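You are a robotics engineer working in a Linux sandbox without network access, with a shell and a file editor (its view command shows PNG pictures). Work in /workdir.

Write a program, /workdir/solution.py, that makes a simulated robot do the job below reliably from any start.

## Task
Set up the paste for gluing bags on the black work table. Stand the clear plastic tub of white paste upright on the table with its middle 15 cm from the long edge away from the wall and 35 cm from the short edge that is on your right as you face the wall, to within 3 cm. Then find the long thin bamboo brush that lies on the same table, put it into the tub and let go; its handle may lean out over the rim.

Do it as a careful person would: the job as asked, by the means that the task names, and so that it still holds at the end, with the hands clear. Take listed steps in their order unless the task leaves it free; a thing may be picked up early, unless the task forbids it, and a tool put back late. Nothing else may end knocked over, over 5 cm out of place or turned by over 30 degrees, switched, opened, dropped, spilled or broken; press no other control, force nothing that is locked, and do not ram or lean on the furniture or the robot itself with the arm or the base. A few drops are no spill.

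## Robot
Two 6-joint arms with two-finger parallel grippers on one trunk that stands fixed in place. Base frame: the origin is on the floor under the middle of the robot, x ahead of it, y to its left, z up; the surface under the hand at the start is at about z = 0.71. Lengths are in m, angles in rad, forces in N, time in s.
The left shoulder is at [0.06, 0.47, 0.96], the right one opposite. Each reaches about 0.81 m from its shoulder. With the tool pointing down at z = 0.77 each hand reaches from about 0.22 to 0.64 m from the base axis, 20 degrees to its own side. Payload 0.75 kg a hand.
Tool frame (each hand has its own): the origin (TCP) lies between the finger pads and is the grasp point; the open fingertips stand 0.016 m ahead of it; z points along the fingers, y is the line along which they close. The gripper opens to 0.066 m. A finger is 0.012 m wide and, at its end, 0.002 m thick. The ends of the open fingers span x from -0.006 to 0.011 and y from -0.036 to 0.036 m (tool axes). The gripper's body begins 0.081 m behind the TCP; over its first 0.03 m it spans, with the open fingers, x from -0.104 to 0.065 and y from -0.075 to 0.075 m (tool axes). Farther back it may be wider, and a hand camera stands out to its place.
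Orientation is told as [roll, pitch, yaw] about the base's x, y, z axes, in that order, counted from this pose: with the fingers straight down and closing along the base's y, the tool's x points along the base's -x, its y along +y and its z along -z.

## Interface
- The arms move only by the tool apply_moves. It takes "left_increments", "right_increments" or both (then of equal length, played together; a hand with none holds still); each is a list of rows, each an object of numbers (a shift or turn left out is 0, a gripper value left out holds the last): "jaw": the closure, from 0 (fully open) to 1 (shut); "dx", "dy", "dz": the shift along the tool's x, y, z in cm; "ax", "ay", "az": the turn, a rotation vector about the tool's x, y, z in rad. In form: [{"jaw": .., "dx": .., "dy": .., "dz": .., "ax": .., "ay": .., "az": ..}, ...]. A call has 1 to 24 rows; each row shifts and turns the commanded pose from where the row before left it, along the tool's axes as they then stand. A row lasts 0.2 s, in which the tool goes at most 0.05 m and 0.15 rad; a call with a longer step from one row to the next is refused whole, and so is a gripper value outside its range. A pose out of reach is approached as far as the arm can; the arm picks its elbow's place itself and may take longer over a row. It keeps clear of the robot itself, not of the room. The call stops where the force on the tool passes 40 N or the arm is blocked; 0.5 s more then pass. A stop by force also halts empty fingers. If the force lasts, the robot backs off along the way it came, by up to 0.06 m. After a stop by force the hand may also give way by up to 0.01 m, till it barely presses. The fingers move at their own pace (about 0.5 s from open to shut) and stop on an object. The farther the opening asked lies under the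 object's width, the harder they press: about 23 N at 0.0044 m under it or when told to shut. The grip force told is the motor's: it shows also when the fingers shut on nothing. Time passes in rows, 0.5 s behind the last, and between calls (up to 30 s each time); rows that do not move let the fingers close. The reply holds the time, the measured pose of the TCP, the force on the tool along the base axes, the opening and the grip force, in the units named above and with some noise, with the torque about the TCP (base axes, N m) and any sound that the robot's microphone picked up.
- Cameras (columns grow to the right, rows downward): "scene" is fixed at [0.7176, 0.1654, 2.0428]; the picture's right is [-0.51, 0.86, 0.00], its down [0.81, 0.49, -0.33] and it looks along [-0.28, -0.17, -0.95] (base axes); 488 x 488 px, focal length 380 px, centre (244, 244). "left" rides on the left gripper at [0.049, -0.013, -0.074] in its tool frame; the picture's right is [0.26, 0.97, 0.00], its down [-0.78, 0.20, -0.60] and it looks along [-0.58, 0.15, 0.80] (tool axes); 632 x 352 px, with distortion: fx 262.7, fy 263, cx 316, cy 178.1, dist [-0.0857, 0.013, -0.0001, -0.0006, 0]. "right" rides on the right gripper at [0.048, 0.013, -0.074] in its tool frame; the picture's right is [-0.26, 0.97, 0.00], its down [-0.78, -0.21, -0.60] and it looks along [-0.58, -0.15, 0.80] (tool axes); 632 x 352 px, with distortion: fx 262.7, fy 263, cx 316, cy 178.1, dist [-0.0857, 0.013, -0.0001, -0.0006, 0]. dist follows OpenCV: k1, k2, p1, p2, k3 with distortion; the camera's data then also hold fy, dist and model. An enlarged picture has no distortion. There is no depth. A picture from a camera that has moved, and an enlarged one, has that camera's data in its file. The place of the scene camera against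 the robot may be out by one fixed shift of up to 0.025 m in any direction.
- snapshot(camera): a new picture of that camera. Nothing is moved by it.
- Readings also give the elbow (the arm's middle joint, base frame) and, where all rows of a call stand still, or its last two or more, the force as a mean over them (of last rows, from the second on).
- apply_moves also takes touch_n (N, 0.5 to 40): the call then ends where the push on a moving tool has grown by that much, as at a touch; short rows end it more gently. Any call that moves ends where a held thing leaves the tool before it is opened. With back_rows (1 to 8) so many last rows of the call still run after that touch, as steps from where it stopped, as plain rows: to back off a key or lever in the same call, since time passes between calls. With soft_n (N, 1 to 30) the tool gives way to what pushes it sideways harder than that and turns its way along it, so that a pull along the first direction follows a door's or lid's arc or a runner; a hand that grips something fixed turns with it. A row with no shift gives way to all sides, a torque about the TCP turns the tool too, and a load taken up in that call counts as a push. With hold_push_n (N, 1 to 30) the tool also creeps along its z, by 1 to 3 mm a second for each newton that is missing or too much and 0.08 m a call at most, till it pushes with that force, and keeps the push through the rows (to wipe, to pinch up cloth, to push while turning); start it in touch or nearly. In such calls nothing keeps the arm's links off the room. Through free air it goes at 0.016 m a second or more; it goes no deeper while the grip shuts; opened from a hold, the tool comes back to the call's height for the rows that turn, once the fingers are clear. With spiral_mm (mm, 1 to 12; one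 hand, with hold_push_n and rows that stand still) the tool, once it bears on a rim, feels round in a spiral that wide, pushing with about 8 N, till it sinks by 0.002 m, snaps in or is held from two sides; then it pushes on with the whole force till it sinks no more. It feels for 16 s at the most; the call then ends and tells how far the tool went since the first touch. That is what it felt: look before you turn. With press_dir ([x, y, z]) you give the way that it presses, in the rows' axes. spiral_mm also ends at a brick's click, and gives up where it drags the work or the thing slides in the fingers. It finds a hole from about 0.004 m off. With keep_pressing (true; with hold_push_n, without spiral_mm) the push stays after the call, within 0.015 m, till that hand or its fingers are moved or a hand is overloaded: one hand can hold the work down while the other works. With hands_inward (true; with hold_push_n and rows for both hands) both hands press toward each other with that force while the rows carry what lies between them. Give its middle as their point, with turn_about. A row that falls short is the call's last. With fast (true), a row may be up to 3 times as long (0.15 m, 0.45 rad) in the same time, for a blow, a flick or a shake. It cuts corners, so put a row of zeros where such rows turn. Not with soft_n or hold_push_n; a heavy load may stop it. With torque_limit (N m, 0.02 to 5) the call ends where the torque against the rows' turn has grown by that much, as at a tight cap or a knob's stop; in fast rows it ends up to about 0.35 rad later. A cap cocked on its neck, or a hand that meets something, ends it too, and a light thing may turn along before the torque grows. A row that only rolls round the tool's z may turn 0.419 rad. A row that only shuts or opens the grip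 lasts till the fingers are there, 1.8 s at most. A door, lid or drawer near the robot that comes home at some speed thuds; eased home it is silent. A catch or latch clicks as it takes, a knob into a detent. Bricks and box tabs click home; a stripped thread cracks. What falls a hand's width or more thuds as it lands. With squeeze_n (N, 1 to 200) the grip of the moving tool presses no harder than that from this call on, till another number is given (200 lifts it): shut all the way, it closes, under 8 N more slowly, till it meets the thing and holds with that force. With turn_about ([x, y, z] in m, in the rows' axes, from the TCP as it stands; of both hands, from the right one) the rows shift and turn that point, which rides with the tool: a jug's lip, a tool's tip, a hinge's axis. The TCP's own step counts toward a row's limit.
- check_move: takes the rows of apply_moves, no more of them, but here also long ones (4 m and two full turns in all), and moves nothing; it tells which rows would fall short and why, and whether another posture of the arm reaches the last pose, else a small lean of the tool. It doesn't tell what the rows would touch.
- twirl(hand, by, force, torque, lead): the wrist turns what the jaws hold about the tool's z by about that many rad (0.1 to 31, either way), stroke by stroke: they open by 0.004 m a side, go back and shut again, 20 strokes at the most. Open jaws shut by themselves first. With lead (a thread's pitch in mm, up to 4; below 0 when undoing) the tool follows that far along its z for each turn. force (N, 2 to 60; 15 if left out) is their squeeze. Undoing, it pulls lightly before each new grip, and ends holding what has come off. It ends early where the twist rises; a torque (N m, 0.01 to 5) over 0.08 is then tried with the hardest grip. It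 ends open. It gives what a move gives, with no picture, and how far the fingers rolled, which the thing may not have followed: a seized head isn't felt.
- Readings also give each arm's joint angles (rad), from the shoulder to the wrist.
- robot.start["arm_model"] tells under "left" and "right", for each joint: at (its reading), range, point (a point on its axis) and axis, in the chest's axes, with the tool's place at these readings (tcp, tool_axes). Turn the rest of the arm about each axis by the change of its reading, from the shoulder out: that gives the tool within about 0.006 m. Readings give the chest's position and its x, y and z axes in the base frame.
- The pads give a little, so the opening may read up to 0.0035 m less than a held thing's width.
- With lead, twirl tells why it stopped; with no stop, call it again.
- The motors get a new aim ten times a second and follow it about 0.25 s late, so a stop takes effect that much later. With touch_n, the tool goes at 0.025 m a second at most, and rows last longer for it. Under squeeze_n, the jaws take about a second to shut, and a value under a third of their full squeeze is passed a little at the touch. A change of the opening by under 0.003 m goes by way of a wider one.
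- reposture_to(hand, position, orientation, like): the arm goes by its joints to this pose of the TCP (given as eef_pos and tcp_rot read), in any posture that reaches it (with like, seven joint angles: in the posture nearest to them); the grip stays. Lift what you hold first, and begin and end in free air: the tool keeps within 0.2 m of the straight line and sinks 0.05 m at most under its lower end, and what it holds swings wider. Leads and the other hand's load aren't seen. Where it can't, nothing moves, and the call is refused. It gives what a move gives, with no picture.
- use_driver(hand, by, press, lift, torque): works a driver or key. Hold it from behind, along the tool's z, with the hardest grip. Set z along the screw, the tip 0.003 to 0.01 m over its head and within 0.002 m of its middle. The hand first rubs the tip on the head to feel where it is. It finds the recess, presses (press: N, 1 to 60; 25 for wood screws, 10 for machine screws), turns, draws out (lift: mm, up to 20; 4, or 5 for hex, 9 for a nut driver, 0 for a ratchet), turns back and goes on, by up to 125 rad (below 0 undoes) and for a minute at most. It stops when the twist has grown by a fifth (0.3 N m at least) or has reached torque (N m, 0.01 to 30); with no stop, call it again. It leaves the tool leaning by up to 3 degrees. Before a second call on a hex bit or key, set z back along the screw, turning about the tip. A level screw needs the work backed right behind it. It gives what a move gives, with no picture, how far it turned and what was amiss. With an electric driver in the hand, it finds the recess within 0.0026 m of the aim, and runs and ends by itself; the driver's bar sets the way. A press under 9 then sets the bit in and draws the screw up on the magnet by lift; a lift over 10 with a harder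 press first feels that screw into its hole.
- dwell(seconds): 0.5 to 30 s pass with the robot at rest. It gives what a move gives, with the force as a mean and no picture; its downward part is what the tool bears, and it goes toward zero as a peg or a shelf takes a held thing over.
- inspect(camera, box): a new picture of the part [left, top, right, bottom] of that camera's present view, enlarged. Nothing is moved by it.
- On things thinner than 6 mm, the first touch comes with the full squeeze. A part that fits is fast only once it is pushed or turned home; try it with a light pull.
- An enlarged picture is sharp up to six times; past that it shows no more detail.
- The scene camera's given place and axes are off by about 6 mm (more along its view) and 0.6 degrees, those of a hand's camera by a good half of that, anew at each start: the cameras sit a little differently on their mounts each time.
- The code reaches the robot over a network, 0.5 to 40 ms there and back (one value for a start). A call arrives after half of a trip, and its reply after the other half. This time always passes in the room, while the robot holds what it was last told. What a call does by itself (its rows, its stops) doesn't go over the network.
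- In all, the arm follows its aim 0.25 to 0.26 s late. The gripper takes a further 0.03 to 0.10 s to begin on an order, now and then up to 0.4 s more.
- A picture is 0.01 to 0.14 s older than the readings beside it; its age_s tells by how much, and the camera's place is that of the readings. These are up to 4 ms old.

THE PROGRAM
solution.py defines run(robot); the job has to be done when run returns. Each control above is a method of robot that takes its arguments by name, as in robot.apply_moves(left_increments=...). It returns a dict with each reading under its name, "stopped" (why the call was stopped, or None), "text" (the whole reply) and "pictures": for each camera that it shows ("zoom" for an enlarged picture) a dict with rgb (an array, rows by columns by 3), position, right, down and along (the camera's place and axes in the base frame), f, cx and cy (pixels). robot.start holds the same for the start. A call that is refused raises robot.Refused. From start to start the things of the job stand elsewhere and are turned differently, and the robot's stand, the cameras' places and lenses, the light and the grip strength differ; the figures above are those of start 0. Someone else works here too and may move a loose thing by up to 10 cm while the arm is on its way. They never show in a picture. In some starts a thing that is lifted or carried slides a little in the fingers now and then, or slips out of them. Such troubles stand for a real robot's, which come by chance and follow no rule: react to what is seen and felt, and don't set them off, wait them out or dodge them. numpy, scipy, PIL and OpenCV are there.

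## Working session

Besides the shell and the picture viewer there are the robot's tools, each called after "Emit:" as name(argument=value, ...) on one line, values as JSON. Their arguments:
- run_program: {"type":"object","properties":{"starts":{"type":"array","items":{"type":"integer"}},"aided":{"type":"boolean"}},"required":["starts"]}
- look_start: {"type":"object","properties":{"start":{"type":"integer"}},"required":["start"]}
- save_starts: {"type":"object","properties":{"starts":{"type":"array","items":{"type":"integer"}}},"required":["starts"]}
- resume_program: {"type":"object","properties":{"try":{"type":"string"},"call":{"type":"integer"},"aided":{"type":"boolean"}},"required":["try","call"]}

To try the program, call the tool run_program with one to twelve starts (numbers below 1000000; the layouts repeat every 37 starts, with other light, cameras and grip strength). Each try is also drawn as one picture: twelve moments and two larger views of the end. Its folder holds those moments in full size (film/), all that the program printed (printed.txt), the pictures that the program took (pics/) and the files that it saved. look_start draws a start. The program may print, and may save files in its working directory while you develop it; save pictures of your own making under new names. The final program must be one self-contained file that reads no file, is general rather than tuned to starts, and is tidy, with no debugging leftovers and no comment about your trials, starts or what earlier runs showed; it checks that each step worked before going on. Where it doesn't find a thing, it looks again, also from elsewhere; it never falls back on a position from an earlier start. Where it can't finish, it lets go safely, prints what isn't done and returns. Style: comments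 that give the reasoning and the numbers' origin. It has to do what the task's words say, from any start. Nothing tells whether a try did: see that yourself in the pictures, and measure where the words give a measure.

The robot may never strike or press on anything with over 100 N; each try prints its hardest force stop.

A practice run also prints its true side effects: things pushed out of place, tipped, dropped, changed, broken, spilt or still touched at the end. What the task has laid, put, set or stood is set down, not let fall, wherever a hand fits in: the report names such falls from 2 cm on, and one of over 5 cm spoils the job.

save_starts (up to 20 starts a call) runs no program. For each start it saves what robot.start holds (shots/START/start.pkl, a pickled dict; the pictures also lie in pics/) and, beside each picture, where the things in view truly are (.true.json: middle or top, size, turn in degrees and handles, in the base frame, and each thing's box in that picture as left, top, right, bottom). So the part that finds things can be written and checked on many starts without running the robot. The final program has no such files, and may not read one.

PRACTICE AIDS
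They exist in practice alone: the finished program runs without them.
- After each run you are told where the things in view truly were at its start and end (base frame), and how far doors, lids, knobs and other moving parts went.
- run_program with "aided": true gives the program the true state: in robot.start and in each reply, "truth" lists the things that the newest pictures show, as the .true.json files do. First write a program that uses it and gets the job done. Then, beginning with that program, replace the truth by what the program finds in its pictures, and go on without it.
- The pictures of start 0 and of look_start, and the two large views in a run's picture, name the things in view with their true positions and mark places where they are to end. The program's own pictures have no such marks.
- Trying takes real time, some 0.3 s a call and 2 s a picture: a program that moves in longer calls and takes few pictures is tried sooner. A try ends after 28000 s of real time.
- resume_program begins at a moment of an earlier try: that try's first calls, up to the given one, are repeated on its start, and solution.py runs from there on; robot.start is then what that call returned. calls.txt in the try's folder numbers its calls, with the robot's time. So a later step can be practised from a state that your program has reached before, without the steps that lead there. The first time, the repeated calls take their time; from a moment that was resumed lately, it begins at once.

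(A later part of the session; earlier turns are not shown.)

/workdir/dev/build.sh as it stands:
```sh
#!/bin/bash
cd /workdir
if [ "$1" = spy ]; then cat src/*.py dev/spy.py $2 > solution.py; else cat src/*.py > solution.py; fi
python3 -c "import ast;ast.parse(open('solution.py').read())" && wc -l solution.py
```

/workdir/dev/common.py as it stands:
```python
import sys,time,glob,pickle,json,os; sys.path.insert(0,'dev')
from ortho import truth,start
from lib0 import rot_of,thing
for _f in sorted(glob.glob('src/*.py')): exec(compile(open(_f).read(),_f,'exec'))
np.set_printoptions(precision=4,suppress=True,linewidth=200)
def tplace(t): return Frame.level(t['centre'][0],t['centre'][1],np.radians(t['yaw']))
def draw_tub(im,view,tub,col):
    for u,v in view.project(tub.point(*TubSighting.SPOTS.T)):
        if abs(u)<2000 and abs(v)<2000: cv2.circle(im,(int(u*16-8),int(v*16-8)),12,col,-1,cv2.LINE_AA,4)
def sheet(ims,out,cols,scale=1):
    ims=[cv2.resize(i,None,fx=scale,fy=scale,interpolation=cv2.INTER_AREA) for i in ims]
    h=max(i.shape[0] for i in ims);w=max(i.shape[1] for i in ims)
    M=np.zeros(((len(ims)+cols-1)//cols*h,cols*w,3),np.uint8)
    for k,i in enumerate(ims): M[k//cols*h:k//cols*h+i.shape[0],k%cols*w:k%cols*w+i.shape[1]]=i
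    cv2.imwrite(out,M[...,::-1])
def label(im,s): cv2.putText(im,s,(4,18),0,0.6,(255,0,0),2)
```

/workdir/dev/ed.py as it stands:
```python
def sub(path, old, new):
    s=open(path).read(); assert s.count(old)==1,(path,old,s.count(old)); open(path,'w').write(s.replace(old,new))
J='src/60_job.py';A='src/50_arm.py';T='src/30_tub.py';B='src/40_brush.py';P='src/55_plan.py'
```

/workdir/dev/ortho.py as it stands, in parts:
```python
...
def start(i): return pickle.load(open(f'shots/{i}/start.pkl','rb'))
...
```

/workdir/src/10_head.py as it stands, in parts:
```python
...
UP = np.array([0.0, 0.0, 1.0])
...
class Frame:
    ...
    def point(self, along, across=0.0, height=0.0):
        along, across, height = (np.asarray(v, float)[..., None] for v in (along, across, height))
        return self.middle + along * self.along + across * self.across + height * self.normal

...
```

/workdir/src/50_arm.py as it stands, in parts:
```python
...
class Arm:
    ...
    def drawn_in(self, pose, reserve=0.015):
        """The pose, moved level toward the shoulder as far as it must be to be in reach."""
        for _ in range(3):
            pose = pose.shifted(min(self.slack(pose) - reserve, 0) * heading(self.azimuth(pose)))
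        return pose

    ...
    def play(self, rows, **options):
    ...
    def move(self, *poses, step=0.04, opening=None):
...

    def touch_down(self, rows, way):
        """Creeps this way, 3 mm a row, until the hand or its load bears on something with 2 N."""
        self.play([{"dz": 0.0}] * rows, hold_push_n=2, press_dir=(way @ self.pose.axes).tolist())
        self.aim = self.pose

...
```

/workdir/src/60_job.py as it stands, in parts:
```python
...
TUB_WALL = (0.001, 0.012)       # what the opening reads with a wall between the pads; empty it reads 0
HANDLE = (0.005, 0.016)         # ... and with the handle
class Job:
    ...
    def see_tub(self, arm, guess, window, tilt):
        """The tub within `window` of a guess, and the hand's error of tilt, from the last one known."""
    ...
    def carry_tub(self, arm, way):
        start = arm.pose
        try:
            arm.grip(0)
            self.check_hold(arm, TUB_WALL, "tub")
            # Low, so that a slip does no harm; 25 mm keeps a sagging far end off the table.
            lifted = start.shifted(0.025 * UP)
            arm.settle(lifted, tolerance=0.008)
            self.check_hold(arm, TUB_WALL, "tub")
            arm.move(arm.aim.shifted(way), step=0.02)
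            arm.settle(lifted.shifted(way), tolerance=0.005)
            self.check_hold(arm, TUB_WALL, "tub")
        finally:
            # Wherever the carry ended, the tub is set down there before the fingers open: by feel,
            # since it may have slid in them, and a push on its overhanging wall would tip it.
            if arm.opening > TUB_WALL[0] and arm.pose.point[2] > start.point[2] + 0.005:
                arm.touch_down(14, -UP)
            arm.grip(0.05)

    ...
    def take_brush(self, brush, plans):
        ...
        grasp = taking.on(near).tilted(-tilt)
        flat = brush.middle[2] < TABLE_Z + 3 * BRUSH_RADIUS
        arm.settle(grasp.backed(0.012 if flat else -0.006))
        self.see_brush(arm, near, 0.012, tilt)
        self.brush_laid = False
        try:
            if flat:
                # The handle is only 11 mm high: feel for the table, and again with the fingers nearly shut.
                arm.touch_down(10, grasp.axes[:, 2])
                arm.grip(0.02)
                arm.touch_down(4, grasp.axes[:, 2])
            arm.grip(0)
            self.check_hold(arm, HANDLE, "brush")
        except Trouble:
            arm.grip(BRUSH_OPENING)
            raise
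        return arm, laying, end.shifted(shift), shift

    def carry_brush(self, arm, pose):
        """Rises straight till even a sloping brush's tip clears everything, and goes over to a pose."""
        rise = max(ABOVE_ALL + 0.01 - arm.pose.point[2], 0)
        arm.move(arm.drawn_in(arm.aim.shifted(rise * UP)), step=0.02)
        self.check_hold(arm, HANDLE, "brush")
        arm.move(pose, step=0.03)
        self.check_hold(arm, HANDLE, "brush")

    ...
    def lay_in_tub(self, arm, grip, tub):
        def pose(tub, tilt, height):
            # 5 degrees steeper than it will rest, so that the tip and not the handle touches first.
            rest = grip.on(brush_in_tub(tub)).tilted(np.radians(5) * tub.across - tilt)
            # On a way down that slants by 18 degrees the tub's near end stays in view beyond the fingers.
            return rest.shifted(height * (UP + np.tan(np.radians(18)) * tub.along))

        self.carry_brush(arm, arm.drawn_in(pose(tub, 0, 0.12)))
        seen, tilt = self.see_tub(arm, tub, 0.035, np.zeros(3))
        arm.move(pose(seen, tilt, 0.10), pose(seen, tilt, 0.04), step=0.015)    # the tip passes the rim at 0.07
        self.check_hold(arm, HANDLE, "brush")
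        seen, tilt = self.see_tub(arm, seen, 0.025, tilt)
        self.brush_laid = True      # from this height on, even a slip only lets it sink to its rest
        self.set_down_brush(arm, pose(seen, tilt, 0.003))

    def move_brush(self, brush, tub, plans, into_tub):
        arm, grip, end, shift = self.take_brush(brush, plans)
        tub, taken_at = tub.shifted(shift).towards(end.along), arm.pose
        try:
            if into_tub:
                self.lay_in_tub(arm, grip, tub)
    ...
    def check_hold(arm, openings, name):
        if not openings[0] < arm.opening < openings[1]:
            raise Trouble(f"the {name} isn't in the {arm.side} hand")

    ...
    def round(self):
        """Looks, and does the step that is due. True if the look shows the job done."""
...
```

```bash
cd /workdir && python3 - <<'E'
exec(open('dev/common.py').read())
for d in sorted(glob.glob('runs/010_start*')):
    L=pickle.load(open(d+'/log.pkl','rb'))
    for c,(n,kw,r) in enumerate(L):
        if n=='apply_moves' and 'hold_push_n' in kw:
            h='left' if 'left_increments' in kw else 'right'
            if r[h+'_opening']<0.0068:
                p=L[c-1][2]
                s=[l[2] for l in L[:c] if l[0]=='apply_moves' and 'squeeze_n' in l[1]][-1]
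                def T(r):
                    t=[t for t in r.get('truth',[]) or [] if t['name']=='clear paste tub']
                    return (t[0]['tilt'],t[0]['foot_top_z'][0]) if t else None
                print(d[5:],h,'start',s[h+'_eef_pos'][2],'before',p[h+'_eef_pos'][2],p[h+'_ft_force'][2],T(p),'after',r[h+'_eef_pos'][2],r[h+'_ft_force'][2],T(r))
                last=r['text']
print(last)
E
python3 - <<'E'
import pickle,numpy as np
res=pickle.load(open('/workdir/dev/agree.pkl','rb'))
def ev(rule,name):
    from collections import Counter
    miss=Counter();fp=Counter();tot=Counter();err={}
    for d,c,kind,m,S in res:
        ok=[s for s in S if rule(*s[1:5])]
        b=max(ok,key=lambda s:s[0]) if ok else None
        w={'ins_far':0.035,'ins_mid':0.025,'grasp_far':0.08,'grasp_mid':0.025,'grasp_near':0.035}[kind]
        acc=b is not None and b[5]<w
        if m==0:
            tot[kind]+=1
            if not acc: miss[kind]+=1; print('  miss',d,c,kind,np.round(max(S),2))
        elif acc and b[6]>0.025: fp[kind]+=1; print('  fp',d,c,kind,np.round(b,2))
    print(name,dict(tot),'miss',dict(miss),'fp',dict(fp))
ev(lambda r,e,nr,ne: r>0.7 and r+e>1.15,'now')
ev(lambda r,e,nr,ne: (r>0.7 and r+e>1.15) if nr>=12 else e>0.6 and ne>=15,'new')
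print([(d[5:],c,kind,np.round(max(S)[1:5],2).tolist()) for d,c,kind,m,S in res if m==0 and max(S)[3]<16])
E
```

```text
010_start20 right start 0.7652 before 0.7902 -9.6 (2, 0.729) after 0.7901 4.4 (1, 0.732)
010_start21 right start 0.7752 before 0.8039 5.1 (3, 0.742) after 0.7857 5.4 (3, 0.724)
010_start22 right start 0.771 before 0.7952 2.9 (5, 0.719) after 0.7801 7.1 (4, 0.707)
010_start23 left start 0.7655 before 0.792 1.3 (6, 0.715) after 0.7804 5.5 (5, 0.707)
010_start24 right start 0.7668 before 0.7924 4.9 (7, 0.722) after 0.7765 4.9 (7, 0.705)
010_start25 right start 0.7703 before 0.7968 3.8 (2, 0.729) after 0.7803 5.0 (2, 0.712)
010_start26 right start 0.7685 before 0.7913 3.1 (2, 0.726) after 0.7759 4.6 (2, 0.71)
010_start27 left start 0.7686 before 0.7932 2.7 (6, 0.716) after 0.7795 6.5 (4, 0.706)
010_start28 left start 0.7674 before 0.7949 5.8 (6, 0.705) after 0.7933 7.8 (5, 0.705)
010_start29 left start 0.7604 before 0.7873 3.1 (3, 0.728) after 0.7638 8.0 (2, 0.708)
010_start30 right start 0.7704 before 0.7984 4.2 (6, 0.721) after 0.7819 5.3 (5, 0.706)
010_start31 right start 0.7679 before 0.7978 -2.2 (4, 0.727) after 0.7886 5.2 (4, 0.718)
clock: 27.2
left_eef_pos: [0.1188, 0.2204, 1.0192]
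left_tcp_rot: [0.0, -0.009, -0.004]
left_ft_force: [1.7, -5.0, -1.0]
left_mean force: [1.43, -5.16, -0.87]
left_ft_torque: [-0.07, 0.02, 0.0]
left_opening: 0.066
left_grip_force: 0.0
left_joint angles: [1.346, -0.33, 0.0, 2.049, -0.007, 1.421, 1.342]
left_elbow: [0.0509, 0.5101, 1.2631]
right_eef_pos: [0.3944, -0.1905, 0.7886]
right_tcp_rot: [0.4, -0.098, 0.093]
right_ft_force: [0.7, 0.0, 5.2]
right_mean force: [1.32, 0.67, 3.32]
right_ft_torque: [-0.2, 0.41, 0.24]
right_opening: 0.0048
right_grip_force: 28.7
right_joint angles: [0.555, 0.464, 0.0, 1.977, 0.663, 0.525, -0.108]
right_elbow: [0.22, -0.371, 1.2009]
right joints allow a turn about the tool's z of: [3.142, -2.967]
chest position: [-0.0, 0.0001, 0.96]
chest axes: [[1.0, 0.0, 0.0], [0.0, 1.0, 0.0], [0.0, 0.0, 1.0]]
  fp runs/008_start1 106 grasp_far [5.2e+01 8.1e-01 3.9e-01 3.7e+01 5.7e+01 5.0e-02 3.0e-02]
  fp runs/009_start14 9 grasp_far [6.8e+01 8.1e-01 5.8e-01 3.1e+01 5.7e+01 6.0e-02 5.0e-02]
  fp runs/009_start15 45 ins_mid [2.7e+01 1.0e+00 6.1e-01 1.1e+01 2.3e+01 2.0e-02 4.0e-02]
  fp runs/009_start16 47 ins_mid [2.7e+01 1.0e+00 7.0e-01 1.0e+01 2.3e+01 1.0e-02 5.0e-02]
  fp runs/009_start19 57 ins_mid [24.    0.9   0.56  9.   25.    0.    0.06]
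  fp runs/010_start22 84 ins_far [5.0e+01 9.6e-01 4.1e-01 2.4e+01 3.7e+01 1.0e-02 6.0e-02]
  fp runs/010_start24 67 ins_mid [2.9e+01 1.0e+00 5.4e-01 1.1e+01 2.6e+01 1.0e-02 6.0e-02]
  fp runs/010_start26 46 ins_mid [2.7e+01 1.0e+00 5.4e-01 1.1e+01 2.4e+01 1.0e-02 6.0e-02]
  fp runs/010_start28 44 ins_mid [3.1e+01 9.2e-01 7.5e-01 1.2e+01 2.4e+01 2.0e-02 4.0e-02]
  fp runs/010_start29 44 ins_mid [2.6e+01 1.0e+00 5.7e-01 1.0e+01 2.3e+01 1.0e-02 6.0e-02]
now {'grasp_far': 41, 'grasp_mid': 40, 'grasp_near': 38, 'ins_far': 45, 'ins_mid': 34} miss {} fp {'grasp_far': 2, 'ins_mid': 7, 'ins_far': 1}
  fp runs/008_start0 44 ins_far [2.9e+01 0.0e+00 7.4e-01 5.0e+00 3.8e+01 2.0e-02 1.1e-01]
  fp runs/008_start1 106 grasp_far [5.2e+01 8.1e-01 3.9e-01 3.7e+01 5.7e+01 5.0e-02 3.0e-02]
  fp runs/008_start12 44 ins_far [2.8e+01 0.0e+00 7.6e-01 2.0e+00 3.4e+01 1.0e-02 1.0e-01]
  fp runs/008_start5 28 grasp_near [21.    0.    0.76  3.   25.    0.03  0.04]
  fp runs/008_start6 42 ins_far [3.3e+01 0.0e+00 7.1e-01 0.0e+00 3.4e+01 2.0e-02 7.0e-02]
  fp runs/008_start8 56 ins_far [4.1e+01 0.0e+00 7.8e-01 0.0e+00 3.6e+01 1.0e-02 8.0e-02]
  fp runs/008_start8 56 ins_far [4.2e+01 0.0e+00 8.2e-01 0.0e+00 3.4e+01 2.0e-02 8.0e-02]
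  fp runs/008_start9 44 ins_far [3.1e+01 0.0e+00 8.3e-01 0.0e+00 3.0e+01 2.0e-02 8.0e-02]
  fp runs/009_start10 45 ins_far [27.    0.    0.73  0.   26.    0.03  0.04]
  fp runs/009_start10 68 ins_far [3.2e+01 0.0e+00 6.5e-01 2.0e+00 3.1e+01 3.0e-02 7.0e-02]
  fp runs/009_start14 9 grasp_far [6.8e+01 8.1e-01 5.8e-01 3.1e+01 5.7e+01 6.0e-02 5.0e-02]
  fp runs/009_start15 43 ins_far [2.9e+01 0.0e+00 8.5e-01 0.0e+00 3.3e+01 3.0e-02 1.1e-01]
  fp runs/009_start15 45 ins_mid [2.7e+01 1.0e+00 6.1e-01 1.1e+01 2.3e+01 2.0e-02 4.0e-02]
  fp runs/009_start16 45 ins_far [3.4e+01 0.0e+00 8.4e-01 0.0e+00 3.1e+01 3.0e-02 9.0e-02]
  fp runs/009_start16 47 ins_mid [2.7e+01 1.0e+00 7.0e-01 1.0e+01 2.3e+01 1.0e-02 5.0e-02]
  fp runs/009_start17 9 grasp_far [5.0e+01 3.6e-01 6.2e-01 1.1e+01 6.0e+01 5.0e-02 5.0e-02]
  fp runs/009_start18 9 grasp_far [2.8e+01 0.0e+00 6.6e-01 6.0e+00 3.2e+01 3.0e-02 1.3e-01]
  fp runs/009_start19 55 ins_far [3.1e+01 0.0e+00 6.8e-01 0.0e+00 3.4e+01 2.0e-02 8.0e-02]
  fp runs/009_start19 55 ins_far [3.1e+01 0.0e+00 6.6e-01 0.0e+00 3.5e+01 1.0e-02 8.0e-02]
  fp runs/010_start22 57 ins_far [3.8e+01 0.0e+00 8.5e-01 0.0e+00 3.9e+01 2.0e-02 9.0e-02]
  fp runs/010_start22 84 ins_far [5.0e+01 9.6e-01 4.1e-01 2.4e+01 3.7e+01 1.0e-02 6.0e-02]
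  fp runs/010_start24 65 ins_far [3.6e+01 0.0e+00 7.3e-01 6.0e+00 3.3e+01 3.0e-02 6.0e-02]
  fp runs/010_start24 67 ins_mid [2.6e+01 9.2e-01 5.4e-01 1.2e+01 2.4e+01 2.0e-02 4.0e-02]
  fp runs/010_start26 44 ins_far [3.1e+01 0.0e+00 8.3e-01 0.0e+00 3.0e+01 3.0e-02 9.0e-02]
  fp runs/010_start28 42 ins_far [2.9e+01 0.0e+00 7.1e-01 0.0e+00 3.1e+01 1.0e-02 9.0e-02]
  fp runs/010_start28 42 ins_far [2.9e+01 0.0e+00 7.1e-01 0.0e+00 3.1e+01 2.0e-02 9.0e-02]
  fp runs/010_start28 44 ins_mid [3.1e+01 9.2e-01 7.5e-01 1.2e+01 2.4e+01 2.0e-02 4.0e-02]
  fp runs/010_start29 42 ins_far [3.0e+01 0.0e+00 7.7e-01 0.0e+00 3.5e+01 2.0e-02 1.0e-01]
  fp runs/010_start29 44 ins_mid [2.6e+01 9.0e-01 6.1e-01 9.0e+00 2.3e+01 2.0e-02 8.0e-02]
new {'grasp_far': 41, 'grasp_mid': 40, 'grasp_near': 38, 'ins_far': 45, 'ins_mid': 34} miss {} fp {'ins_far': 19, 'grasp_far': 4, 'grasp_near': 1, 'ins_mid': 5}
[('008_start0', 14, 'grasp_near', [1.0, 0.85, 13.0, 26.0]), ('008_start0', 50, 'ins_mid', [1.0, 0.62, 10.0, 24.0]), ('008_start1', 14, 'grasp_near', [1.0, 0.88, 10.0, 25.0]), ('008_start1', 59, 'grasp_mid', [1.0, 0.94, 11.0, 31.0]), ('008_start1', 62, 'grasp_near', [0.5, 0.96, 5.0, 25.0]), ('008_start12', 14, 'grasp_near', [1.0, 0.96, 15.0, 26.0]), ('008_start12', 50, 'ins_mid', [1.0, 0.61, 11.0, 23.0]), ('008_start2', 15, 'grasp_near', [1.0, 1.0, 14.0, 28.0]), ('008_start2', 51, 'ins_mid', [1.0, 0.76, 12.0, 25.0]), ('008_start4', 52, 'ins_mid', [1.0, 0.65, 10.0, 23.0]), ('008_start5', 28, 'grasp_near', [1.0, 0.53, 12.0, 36.0]), ('008_start6', 77, 'ins_mid', [1.0, 0.67, 10.0, 24.0]), ('008_start7', 16, 'grasp_near', [1.0, 1.0, 11.0, 23.0]), ('008_start7', 53, 'ins_mid', [1.0, 0.68, 11.0, 25.0]), ('008_start8', 92, 'ins_mid', [1.0, 0.71, 12.0, 24.0]), ('008_start9', 50, 'ins_mid', [1.0, 0.67, 13.0, 24.0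]), ('009_start1', 38, 'grasp_near', [1.0, 0.92, 10.0, 25.0]), ('009_start14', 14, 'grasp_near', [1.0, 1.0, 13.0, 25.0]), ('009_start15', 14, 'grasp_near', [1.0, 0.92, 10.0, 24.0]), ('009_start15', 45, 'ins_mid', [1.0, 0.7, 11.0, 27.0]), ('009_start16', 47, 'ins_mid', [1.0, 0.67, 10.0, 27.0]), ('009_start17', 14, 'grasp_near', [1.0, 0.96, 15.0, 26.0]), ('009_start19', 57, 'ins_mid', [1.0, 0.76, 11.0, 29.0]), ('009_start20', 14, 'grasp_near', [1.0, 0.93, 13.0, 28.0]), ('009_start5', 14, 'grasp_near', [1.0, 0.56, 11.0, 36.0]), ('010_start20', 14, 'grasp_near', [1.0, 0.96, 12.0, 28.0]), ('010_start22', 14, 'grasp_near', [1.0, 1.0, 12.0, 25.0]), ('010_start24', 67, 'ins_mid', [1.0, 0.66, 11.0, 29.0]), ('010_start25', 14, 'grasp_near', [1.0, 0.93, 15.0, 27.0]), ('010_start25', 44, 'ins_far', [0.0, 0.56, 0.0, 32.0]), ('010_start26', 14, 'grasp_near', [1.0, 0.93, 15.0, 30.0]), ('010_start26', 46, 'ins_mid', [1.0, 0.69, 11.0, 26.0]), ('010_start27', 55, 'ins_mid', [1.0, 0.68, 11.0, 22.0]), ('010_start28', 14, 'grasp_near', [1.0, 0.85, 14.0, 26.0]), ('010_start28', 44, 'ins_mid', [1.0, 0.83, 11.0, 24.0]), ('010_start29', 44, 'ins_mid', [1.0, 0.75, 10.0, 28.0]), ('010_start31', 15, 'grasp_near', [1.0, 0.93, 13.0, 27.0])]
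```

```bash
cd /workdir && python3 - <<'E'
exec(open('dev/ed.py').read())
sub(A,'''    def touch_down(self, rows, way):
        """Creeps this way, 3 mm a row, until the hand or its load bears on something with 2 N."""
        self.play([{"dz": 0.0}] * rows, hold_push_n=2, press_dir=(way @ self.pose.axes).tolist())
''','''    def touch_down(self, distance, way):
        """Creeps up to that far this way, until the hand or its load bears on something with 2 N."""
        rows = round(distance / 0.0012)     # 3 mm a second for each missing newton, and 0.2 s a row
        self.play([{"dz": 0.0}] * rows, hold_push_n=2, press_dir=(way @ self.pose.axes).tolist())
''')
sub(J,'''            if arm.opening > TUB_WALL[0] and arm.pose.point[2] > start.point[2] + 0.005:
                arm.touch_down(14, -UP)
''','''            height = arm.pose.point[2] - start.point[2]
            if arm.opening > TUB_WALL[0] and height > 0.005:
                arm.touch_down(height + 0.025, -UP)     # the joints' friction takes up the first 2 cm
''')
sub(J,"arm.touch_down(10, grasp.axes[:, 2])","arm.touch_down(0.014, grasp.axes[:, 2])")
sub(J,"arm.touch_down(4, grasp.axes[:, 2])","arm.touch_down(0.006, grasp.axes[:, 2])")
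sub(J,'''        seen, tilt = self.see_tub(arm, seen, 0.025, tilt)
        self.brush_laid = True ''','''        try:
            seen, tilt = self.see_tub(arm, seen, 0.025, tilt)
        except Trouble:
            # From so near, the rim may show only against paper or floor. Then a look from above decides.
            arm.move(pose(seen, tilt, 0.12), step=0.015)
            seen, tilt = self.see_tub(arm, seen, 0.035, tilt)
            arm.move(pose(seen, tilt, 0.10), pose(seen, tilt, 0.04), step=0.015)
            self.check_hold(arm, HANDLE, "brush")
        self.brush_laid = True ''')
E
grep -n "def lay_in_tub" -A26 src/60_job.py; dev/build.sh spy
```

```text
278:    def lay_in_tub(self, arm, grip, tub):
279-        def pose(tub, tilt, height):
280-            # 5 degrees steeper than it will rest, so that the tip and not the handle touches first.
281-            rest = grip.on(brush_in_tub(tub)).tilted(np.radians(5) * tub.across - tilt)
282-            # On a way down that slants by 18 degrees the tub's near end stays in view beyond the fingers.
283-            return rest.shifted(height * (UP + np.tan(np.radians(18)) * tub.along))
284-
285-        self.carry_brush(arm, arm.drawn_in(pose(tub, 0, 0.12)))
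286-        seen, tilt = self.see_tub(arm, tub, 0.035, np.zeros(3))
287-        arm.move(pose(seen, tilt, 0.10), pose(seen, tilt, 0.04), step=0.015)    # the tip passes the rim at 0.07
288-        self.check_hold(arm, HANDLE, "brush")
289-        try:
290-            seen, tilt = self.see_tub(arm, seen, 0.025, tilt)
291-        except Trouble:
292-            # From so near, the rim may show only against paper or floor. Then a look from above decides.
293-            arm.move(pose(seen, tilt, 0.12), step=0.015)
294-            seen, tilt = self.see_tub(arm, seen, 0.035, tilt)
295-            arm.move(pose(seen, tilt, 0.10), pose(seen, tilt, 0.04), step=0.015)
296-            self.check_hold(arm, HANDLE, "brush")
297-        self.brush_laid = True      # from this height on, even a slip only lets it sink to its rest
298-        self.set_down_brush(arm, pose(seen, tilt, 0.003))
299-
300-    def move_brush(self, brush, tub, plans, into_tub):
301-        arm, grip, end, shift = self.take_brush(brush, plans)
302-        tub, taken_at = tub.shifted(shift).towards(end.along), arm.pose
303-        try:
304-            if into_tub:
1330 solution.py
```

```bash
cd /workdir && python3 - <<'E'
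exec(open('dev/ed.py').read())
s=open(J).read()
a=s.index("        self.carry_brush(arm, arm.drawn_in(pose(tub, 0, 0.12)))")
b=s.index("        self.brush_laid = True ")
s=s[:a]+'''        def look_and_dip(tub, tilt):
            tub, tilt = self.see_tub(arm, tub, 0.035, tilt)
            arm.move(pose(tub, tilt, 0.10), pose(tub, tilt, 0.04), step=0.015)    # the tip passes the rim at 0.07
            self.check_hold(arm, HANDLE, "brush")
            return tub, tilt

        self.carry_brush(arm, arm.drawn_in(pose(tub, 0, 0.12)))
        seen, tilt = look_and_dip(tub, np.zeros(3))
        try:
            seen, tilt = self.see_tub(arm, seen, 0.025, tilt)
        except Trouble:
            # From so near, the rim may show only against paper or floor. Then a look from above decides.
            arm.move(pose(seen, tilt, 0.12), step=0.015)
            seen, tilt = look_and_dip(seen, tilt)
'''+s[b:]
open(J,'w').write(s)
E
dev/build.sh spy
```

```text
1332 solution.py
```

Emit:
run_program(starts=[20,21,22,31,32,33,34,35,36,38,47,57], aided=true)

```text
start 20: the program ran to its end; ended at 76 s after 57 calls; force stops 0; side effects: none; picture: runs/011_start20/film.png
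truly, at the start (base frame, m): clear paste tub middle [0.361, 0.039, 0.745], turned -90.0 degrees; black work table top [0.609, 0.1, 0.71], turned -90.0 degrees; bamboo paste brush middle [0.391, -0.414, 0.715], turned -32.0 degrees; unfinished paper bag middle [0.598, -0.035, 0.712], its own corners [[0.594, -0.1, 0.716], [0.602, -0.1, 0.716], [0.703, 0.1, 0.711], [0.493, 0.1, 0.711]], 85% lying open; yellow card former middle [0.598, 0.093, 0.711], turned 0.0 degrees
truly, at the end (base frame, m): clear paste tub middle [0.39, -0.157, 0.745], turned -89.0 degrees; black work table top [0.609, 0.1, 0.71], turned -90.0 degrees; bamboo paste brush middle [0.385, -0.207, 0.766], turned 89.0 degrees
#0 start | T [0.361, 0.039, 0.745] y-90 t0 z0.71 | B [0.391, -0.414, 0.715] y-32 t0 z0.709
Done: the tub stands 5 mm from its place, with the brush in it.

start 21: the program ran to its end; ended at 87 s after 65 calls; force stops 0; side effects: none; picture: runs/011_start21/film.png
truly, at the start (base frame, m): clear paste tub middle [0.347, 0.18, 0.745], turned -90.0 degrees; black work table top [0.66, 0.1, 0.71], turned -90.0 degrees; bamboo paste brush middle [0.521, -0.414, 0.715], turned 23.0 degrees; yellow card former middle [0.648, 0.092, 0.711], turned 0.0 degrees
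truly, at the end (base frame, m): clear paste tub middle [0.436, -0.141, 0.745], turned -90.0 degrees; black work table top [0.66, 0.1, 0.71], turned -90.0 degrees; bamboo paste brush middle [0.43, -0.191, 0.766], turned 90.0 degrees
#0 start | T [0.347, 0.18, 0.745] y-90 t0 z0.71 | B [0.521, -0.414, 0.715] y23 t0 z0.709
Looking again: the brush isn't where it was.
Done: the tub stands 10 mm from its place, with the brush in it.

start 22: the program ran to its end; ended at 110 s after 86 calls; force stops 0; side effects: none; picture: runs/011_start22/film.png
truly, at the start (base frame, m): clear paste tub middle [0.392, 0.04, 0.745], turned -90.0 degrees; black work table top [0.61, 0.15, 0.71], turned -90.0 degrees; bamboo paste brush middle [0.488, -0.397, 0.715], turned -150.0 degrees; unfinished paper bag middle [0.598, 0.015, 0.712], its own corners [[0.594, -0.05, 0.716], [0.602, -0.05, 0.716], [0.703, 0.15, 0.711], [0.493, 0.15, 0.711]], 85% lying open; yellow card former middle [0.598, 0.142, 0.711], turned 0.0 degrees; paper bag middle [0.772, -0.248, 0.79], its own corners [[0.705, -0.236, 0.792], [0.704, -0.244, 0.792], [0.891, -0.369, 0.79], [0.916, -0.16, 0.789]], 81% lying open
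truly, at the end (base frame, m): clear paste tub middle [0.392, -0.088, 0.745], turned -89.0 degrees; black work table top [0.61, 0.15, 0.71], turned -90.0 degrees; bamboo paste brush middle [0.391, -0.039, 0.766], turned -89.0 degrees
#0 start | T [0.392, 0.04, 0.745] y-90 t0 z0.71 | B [0.488, -0.397, 0.715] y-150 t5 z0.708
Looking again: the brush isn't where it was.
Looking again: the right arm stopped: stopped in row 9 (right hand): the held thing left the tool; the command
Done: the tub stands 12 mm from its place, with the brush in it.

start 31: the program ran to its end; ended at 87 s after 70 calls; force stops 0; side effects: none; picture: runs/011_start31/film.png
truly, at the start (base frame, m): clear paste tub middle [0.396, 0.022, 0.745], turned -90.0 degrees; black work table top [0.61, 0.15, 0.71], turned -90.0 degrees; bamboo paste brush middle [0.48, -0.34, 0.715], turned 10.0 degrees; unfinished paper bag middle [0.598, 0.015, 0.712], its own corners [[0.594, -0.05, 0.716], [0.602, -0.05, 0.716], [0.703, 0.15, 0.711], [0.493, 0.15, 0.711]], 85% lying open; yellow card former middle [0.598, 0.142, 0.711], turned 0.0 degrees; paper bag middle [0.772, -0.248, 0.79], its own corners [[0.705, -0.236, 0.792], [0.704, -0.244, 0.792], [0.891, -0.369, 0.79], [0.916, -0.16, 0.789]], 81% lying open
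truly, at the end (base frame, m): clear paste tub middle [0.393, -0.101, 0.745], turned -91.0 degrees; black work table top [0.61, 0.15, 0.71], turned -90.0 degrees; bamboo paste brush middle [0.397, -0.151, 0.766], turned 91.0 degrees
#0 start | T [0.396, 0.022, 0.745] y-90 t0 z0.71 | B [0.48, -0.34, 0.715] y10 t0 z0.709
Looking again: the brush isn't where it was.
Done: the tub stands 2 mm from its place, with the brush in it.

start 32: the program ran to its end; ended at 106 s after 75 calls; force stops 0; side effects: none; picture: runs/011_start32/film.png
truly, at the start (base frame, m): clear paste tub middle [0.428, 0.224, 0.745], turned -90.0 degrees; black work table top [0.66, 0.1, 0.71], turned -90.0 degrees; bamboo paste brush middle [0.503, -0.408, 0.715], turned 54.0 degrees
truly, at the end (base frame, m): clear paste tub middle [0.451, -0.145, 0.745], turned -93.0 degrees; black work table top [0.66, 0.1, 0.71], turned -90.0 degrees; bamboo paste brush middle [0.44, -0.194, 0.766], turned 83.0 degrees
#0 start | T [0.428, 0.224, 0.745] y-90 t0 z0.71 | B [0.503, -0.408, 0.715] y54 t0 z0.709
Done: the tub stands 12 mm from its place, with the brush in it.

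start 33: the program ran to its end; ended at 76 s after 57 calls; force stops 0; side effects: none; picture: runs/011_start33/film.png
truly, at the start (base frame, m): clear paste tub middle [0.405, 0.091, 0.745], turned -90.0 degrees; black work table top [0.61, 0.2, 0.71], turned -90.0 degrees; bamboo paste brush middle [0.553, -0.307, 0.715], turned 82.0 degrees; unfinished paper bag middle [0.598, 0.065, 0.712], its own corners [[0.594, 0.0, 0.716], [0.602, 0.0, 0.716], [0.703, 0.2, 0.711], [0.493, 0.2, 0.711]], 85% lying open; yellow card former middle [0.598, 0.192, 0.711], turned 0.0 degrees
truly, at the end (base frame, m): clear paste tub middle [0.394, -0.053, 0.745], turned -92.0 degrees; black work table top [0.61, 0.2, 0.71], turned -90.0 degrees; bamboo paste brush middle [0.392, -0.003, 0.766], turned -87.0 degrees
#0 start | T [0.405, 0.091, 0.745] y-90 t0 z0.71 | B [0.553, -0.307, 0.715] y82 t0 z0.709
Done: the tub stands 5 mm from its place, with the brush in it.

start 34: the program ran to its end; ended at 85 s after 65 calls; force stops 0; side effects: none; picture: runs/011_start34/film.png
truly, at the start (base frame, m): clear paste tub middle [0.31, 0.228, 0.745], turned -90.0 degrees; black work table top [0.61, 0.15, 0.71], turned -90.0 degrees; bamboo paste brush middle [0.416, -0.28, 0.715], turned 3.0 degrees; yellow card former middle [0.598, 0.142, 0.711], turned 0.0 degrees; unfinished paper bag middle [0.598, 0.015, 0.712], its own corners [[0.594, -0.05, 0.716], [0.602, -0.05, 0.716], [0.703, 0.15, 0.711], [0.493, 0.15, 0.711]], 85% lying open; paper bag middle [0.772, -0.248, 0.79], its own corners [[0.705, -0.236, 0.792], [0.704, -0.244, 0.792], [0.891, -0.369, 0.79], [0.916, -0.16, 0.789]], 81% lying open
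truly, at the end (base frame, m): clear paste tub middle [0.398, -0.098, 0.745], turned -89.0 degrees; black work table top [0.61, 0.15, 0.71], turned -90.0 degrees; bamboo paste brush middle [0.399, -0.148, 0.766], turned 92.0 degrees
#0 start | T [0.31, 0.228, 0.745] y-90 t0 z0.71 | B [0.416, -0.28, 0.715] y3 t0 z0.709
Looking again: the brush isn't where it was.
Done: the tub stands 9 mm from its place, with the brush in it.

start 35: the program ran to its end; ended at 74 s after 56 calls; force stops 0; side effects: none; picture: runs/011_start35/film.png
truly, at the start (base frame, m): clear paste tub middle [0.358, 0.087, 0.745], turned -90.0 degrees; black work table top [0.61, 0.1, 0.71], turned -90.0 degrees; bamboo paste brush middle [0.485, -0.362, 0.715], turned 13.0 degrees; paper bag middle [0.772, -0.298, 0.79], its own corners [[0.705, -0.286, 0.792], [0.704, -0.294, 0.792], [0.891, -0.419, 0.79], [0.916, -0.21, 0.789]], 81% lying open; yellow card former middle [0.598, 0.092, 0.711], turned 0.0 degrees; unfinished paper bag middle [0.598, -0.035, 0.712], its own corners [[0.594, -0.1, 0.716], [0.602, -0.1, 0.716], [0.703, 0.1, 0.711], [0.493, 0.1, 0.711]], 85% lying open; paper bag middle [0.808, -0.328, 0.793], its own corners [[0.741, -0.318, 0.794], [0.743, -0.31, 0.794], [0.96, -0.253, 0.792], [0.916, -0.459, 0.788]], 80% lying open; paper bag middle [0.817, -0.305, 0.769], turned 81.0 degrees; paper bag middle [0.828, -0.307, 0.786], turned 83.0 degrees; paper bag middle [0.815, -0.315, 0.763], turned 83.0 degrees
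truly, at the end (base frame, m): clear paste tub middle [0.388, -0.156, 0.745], turned -88.0 degrees; black work table top [0.61, 0.1, 0.71], turned -90.0 degrees; bamboo paste brush middle [0.384, -0.206, 0.766], turned 91.0 degrees
#0 start | T [0.358, 0.087, 0.745] y-90 t0 z0.71 | B [0.485, -0.362, 0.715] y13 t0 z0.709
Done: the tub stands 6 mm from its place, with the brush in it.

start 36: the program ran to its end; ended at 85 s after 64 calls; force stops 0; side effects: none; picture: runs/011_start36/film.png
truly, at the start (base frame, m): clear paste tub middle [0.392, 0.026, 0.745], turned -90.0 degrees; black work table top [0.61, 0.1, 0.71], turned -90.0 degrees; bamboo paste brush middle [0.453, -0.325, 0.715], turned -178.0 degrees; paper bag middle [0.772, -0.298, 0.79], its own corners [[0.705, -0.286, 0.792], [0.704, -0.294, 0.792], [0.891, -0.419, 0.79], [0.916, -0.21, 0.789]], 81% lying open; paper bag middle [0.808, -0.328, 0.793], its own corners [[0.741, -0.318, 0.794], [0.743, -0.31, 0.794], [0.96, -0.253, 0.792], [0.916, -0.459, 0.788]], 80% lying open; paper bag middle [0.828, -0.307, 0.786], turned 83.0 degrees; paper bag middle [0.817, -0.305, 0.769], turned 81.0 degrees; paper bag middle [0.815, -0.315, 0.763], turned 83.0 degrees; paper bag middle [0.82, -0.317, 0.758], turned 82.0 degrees; paper bag middle [0.814, -0.327, 0.746], turned 86.0 degrees; paper bag middle [0.812, -0.33, 0.741], turned 85.0 degrees; paper bag middle [0.821, -0.329, 0.752], turned 86.0 degrees; paper bag middle [0.81, -0.329, 0.735], turned 84.0 degrees; unfinished paper bag middle [0.598, -0.035, 0.712], its own corners [[0.594, -0.1, 0.716], [0.602, -0.1, 0.716], [0.703, 0.1, 0.711], [0.493, 0.1, 0.711]], 85% lying open; paper bag middle [0.808, -0.332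, 0.73], turned 84.0 degrees
truly, at the end (base frame, m): clear paste tub middle [0.396, -0.145, 0.745], turned -92.0 degrees; black work table top [0.61, 0.1, 0.71], turned -90.0 degrees; bamboo paste brush middle [0.395, -0.096, 0.766], turned -91.0 degrees
#0 start | T [0.392, 0.026, 0.745] y-90 t0 z0.71 | B [0.453, -0.325, 0.715] y-178 t0 z0.709
Looking again: the brush isn't where it was.
Done: the tub stands 7 mm from its place, with the brush in it.

start 38: the program ran to its end; ended at 85 s after 64 calls; force stops 0; side effects: none; picture: runs/011_start38/film.png
truly, at the start (base frame, m): clear paste tub middle [0.457, 0.073, 0.745], turned -90.0 degrees; black work table top [0.66, 0.2, 0.71], turned -90.0 degrees; bamboo paste brush middle [0.431, -0.185, 0.715], turned -5.0 degrees
truly, at the end (base frame, m): clear paste tub middle [0.445, -0.055, 0.745], turned -91.0 degrees; black work table top [0.66, 0.2, 0.71], turned -90.0 degrees; bamboo paste brush middle [0.448, -0.105, 0.766], turned 92.0 degrees
#0 start | T [0.457, 0.073, 0.745] y-90 t0 z0.71 | B [0.431, -0.185, 0.715] y-5 t0 z0.709
Looking again: the brush isn't where it was.
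Done: the tub stands 7 mm from its place, with the brush in it.

start 47: the program ran to its end; ended at 142 s after 102 calls; force stops 0; side effects: none; picture: runs/011_start47/film.png
truly, at the start (base frame, m): clear paste tub middle [0.583, 0.2, 0.745], turned -135.0 degrees; black work table top [0.749, -0.042, 0.71], turned -135.0 degrees; bamboo paste brush middle [0.311, -0.195, 0.715], turned 134.0 degrees; unfinished paper bag middle [0.645, -0.129, 0.712], its own corners [[0.597, -0.172, 0.716], [0.602, -0.178, 0.716], [0.815, -0.108, 0.711], [0.666, 0.041, 0.711]], 85% lying open
truly, at the end (base frame, m): clear paste tub middle [0.439, -0.059, 0.745], turned -134.0 degrees; black work table top [0.749, -0.042, 0.71], turned -135.0 degrees; bamboo paste brush middle [0.402, -0.093, 0.767], turned 45.0 degrees
#0 start | T [0.583, 0.2, 0.745] y-135 t0 z0.71 | B [0.311, -0.195, 0.715] y134 t0 z0.709
Looking again: the brush isn't where it was.
Looking again: the right arm stopped: stopped in row 9 (right hand): the held thing left the tool; the command
Looking again: the right arm stopped: stopped in row 9 (right hand): the held thing left the tool; the command
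Done: the tub stands 21 mm from its place, with the brush in it.

start 57: the program ran to its end; ended at 75 s after 56 calls; force stops 0; side effects: none; picture: runs/011_start57/film.png
truly, at the start (base frame, m): clear paste tub middle [0.361, 0.039, 0.745], turned -90.0 degrees; black work table top [0.61, 0.1, 0.71], turned -90.0 degrees; bamboo paste brush middle [0.391, -0.414, 0.715], turned -32.0 degrees; yellow card former middle [0.598, 0.092, 0.711], turned 0.0 degrees; unfinished paper bag middle [0.598, -0.035, 0.712], its own corners [[0.594, -0.1, 0.716], [0.602, -0.1, 0.716], [0.703, 0.1, 0.711], [0.493, 0.1, 0.711]], 85% lying open
truly, at the end (base frame, m): clear paste tub middle [0.391, -0.15, 0.745], turned -90.0 degrees; black work table top [0.61, 0.1, 0.71], turned -90.0 degrees; bamboo paste brush middle [0.386, -0.199, 0.766], turned 89.0 degrees
#0 start | T [0.361, 0.039, 0.745] y-90 t0 z0.71 | B [0.391, -0.414, 0.715] y-32 t0 z0.709
Done: the tub stands 4 mm from its place, with the brush in it.
```

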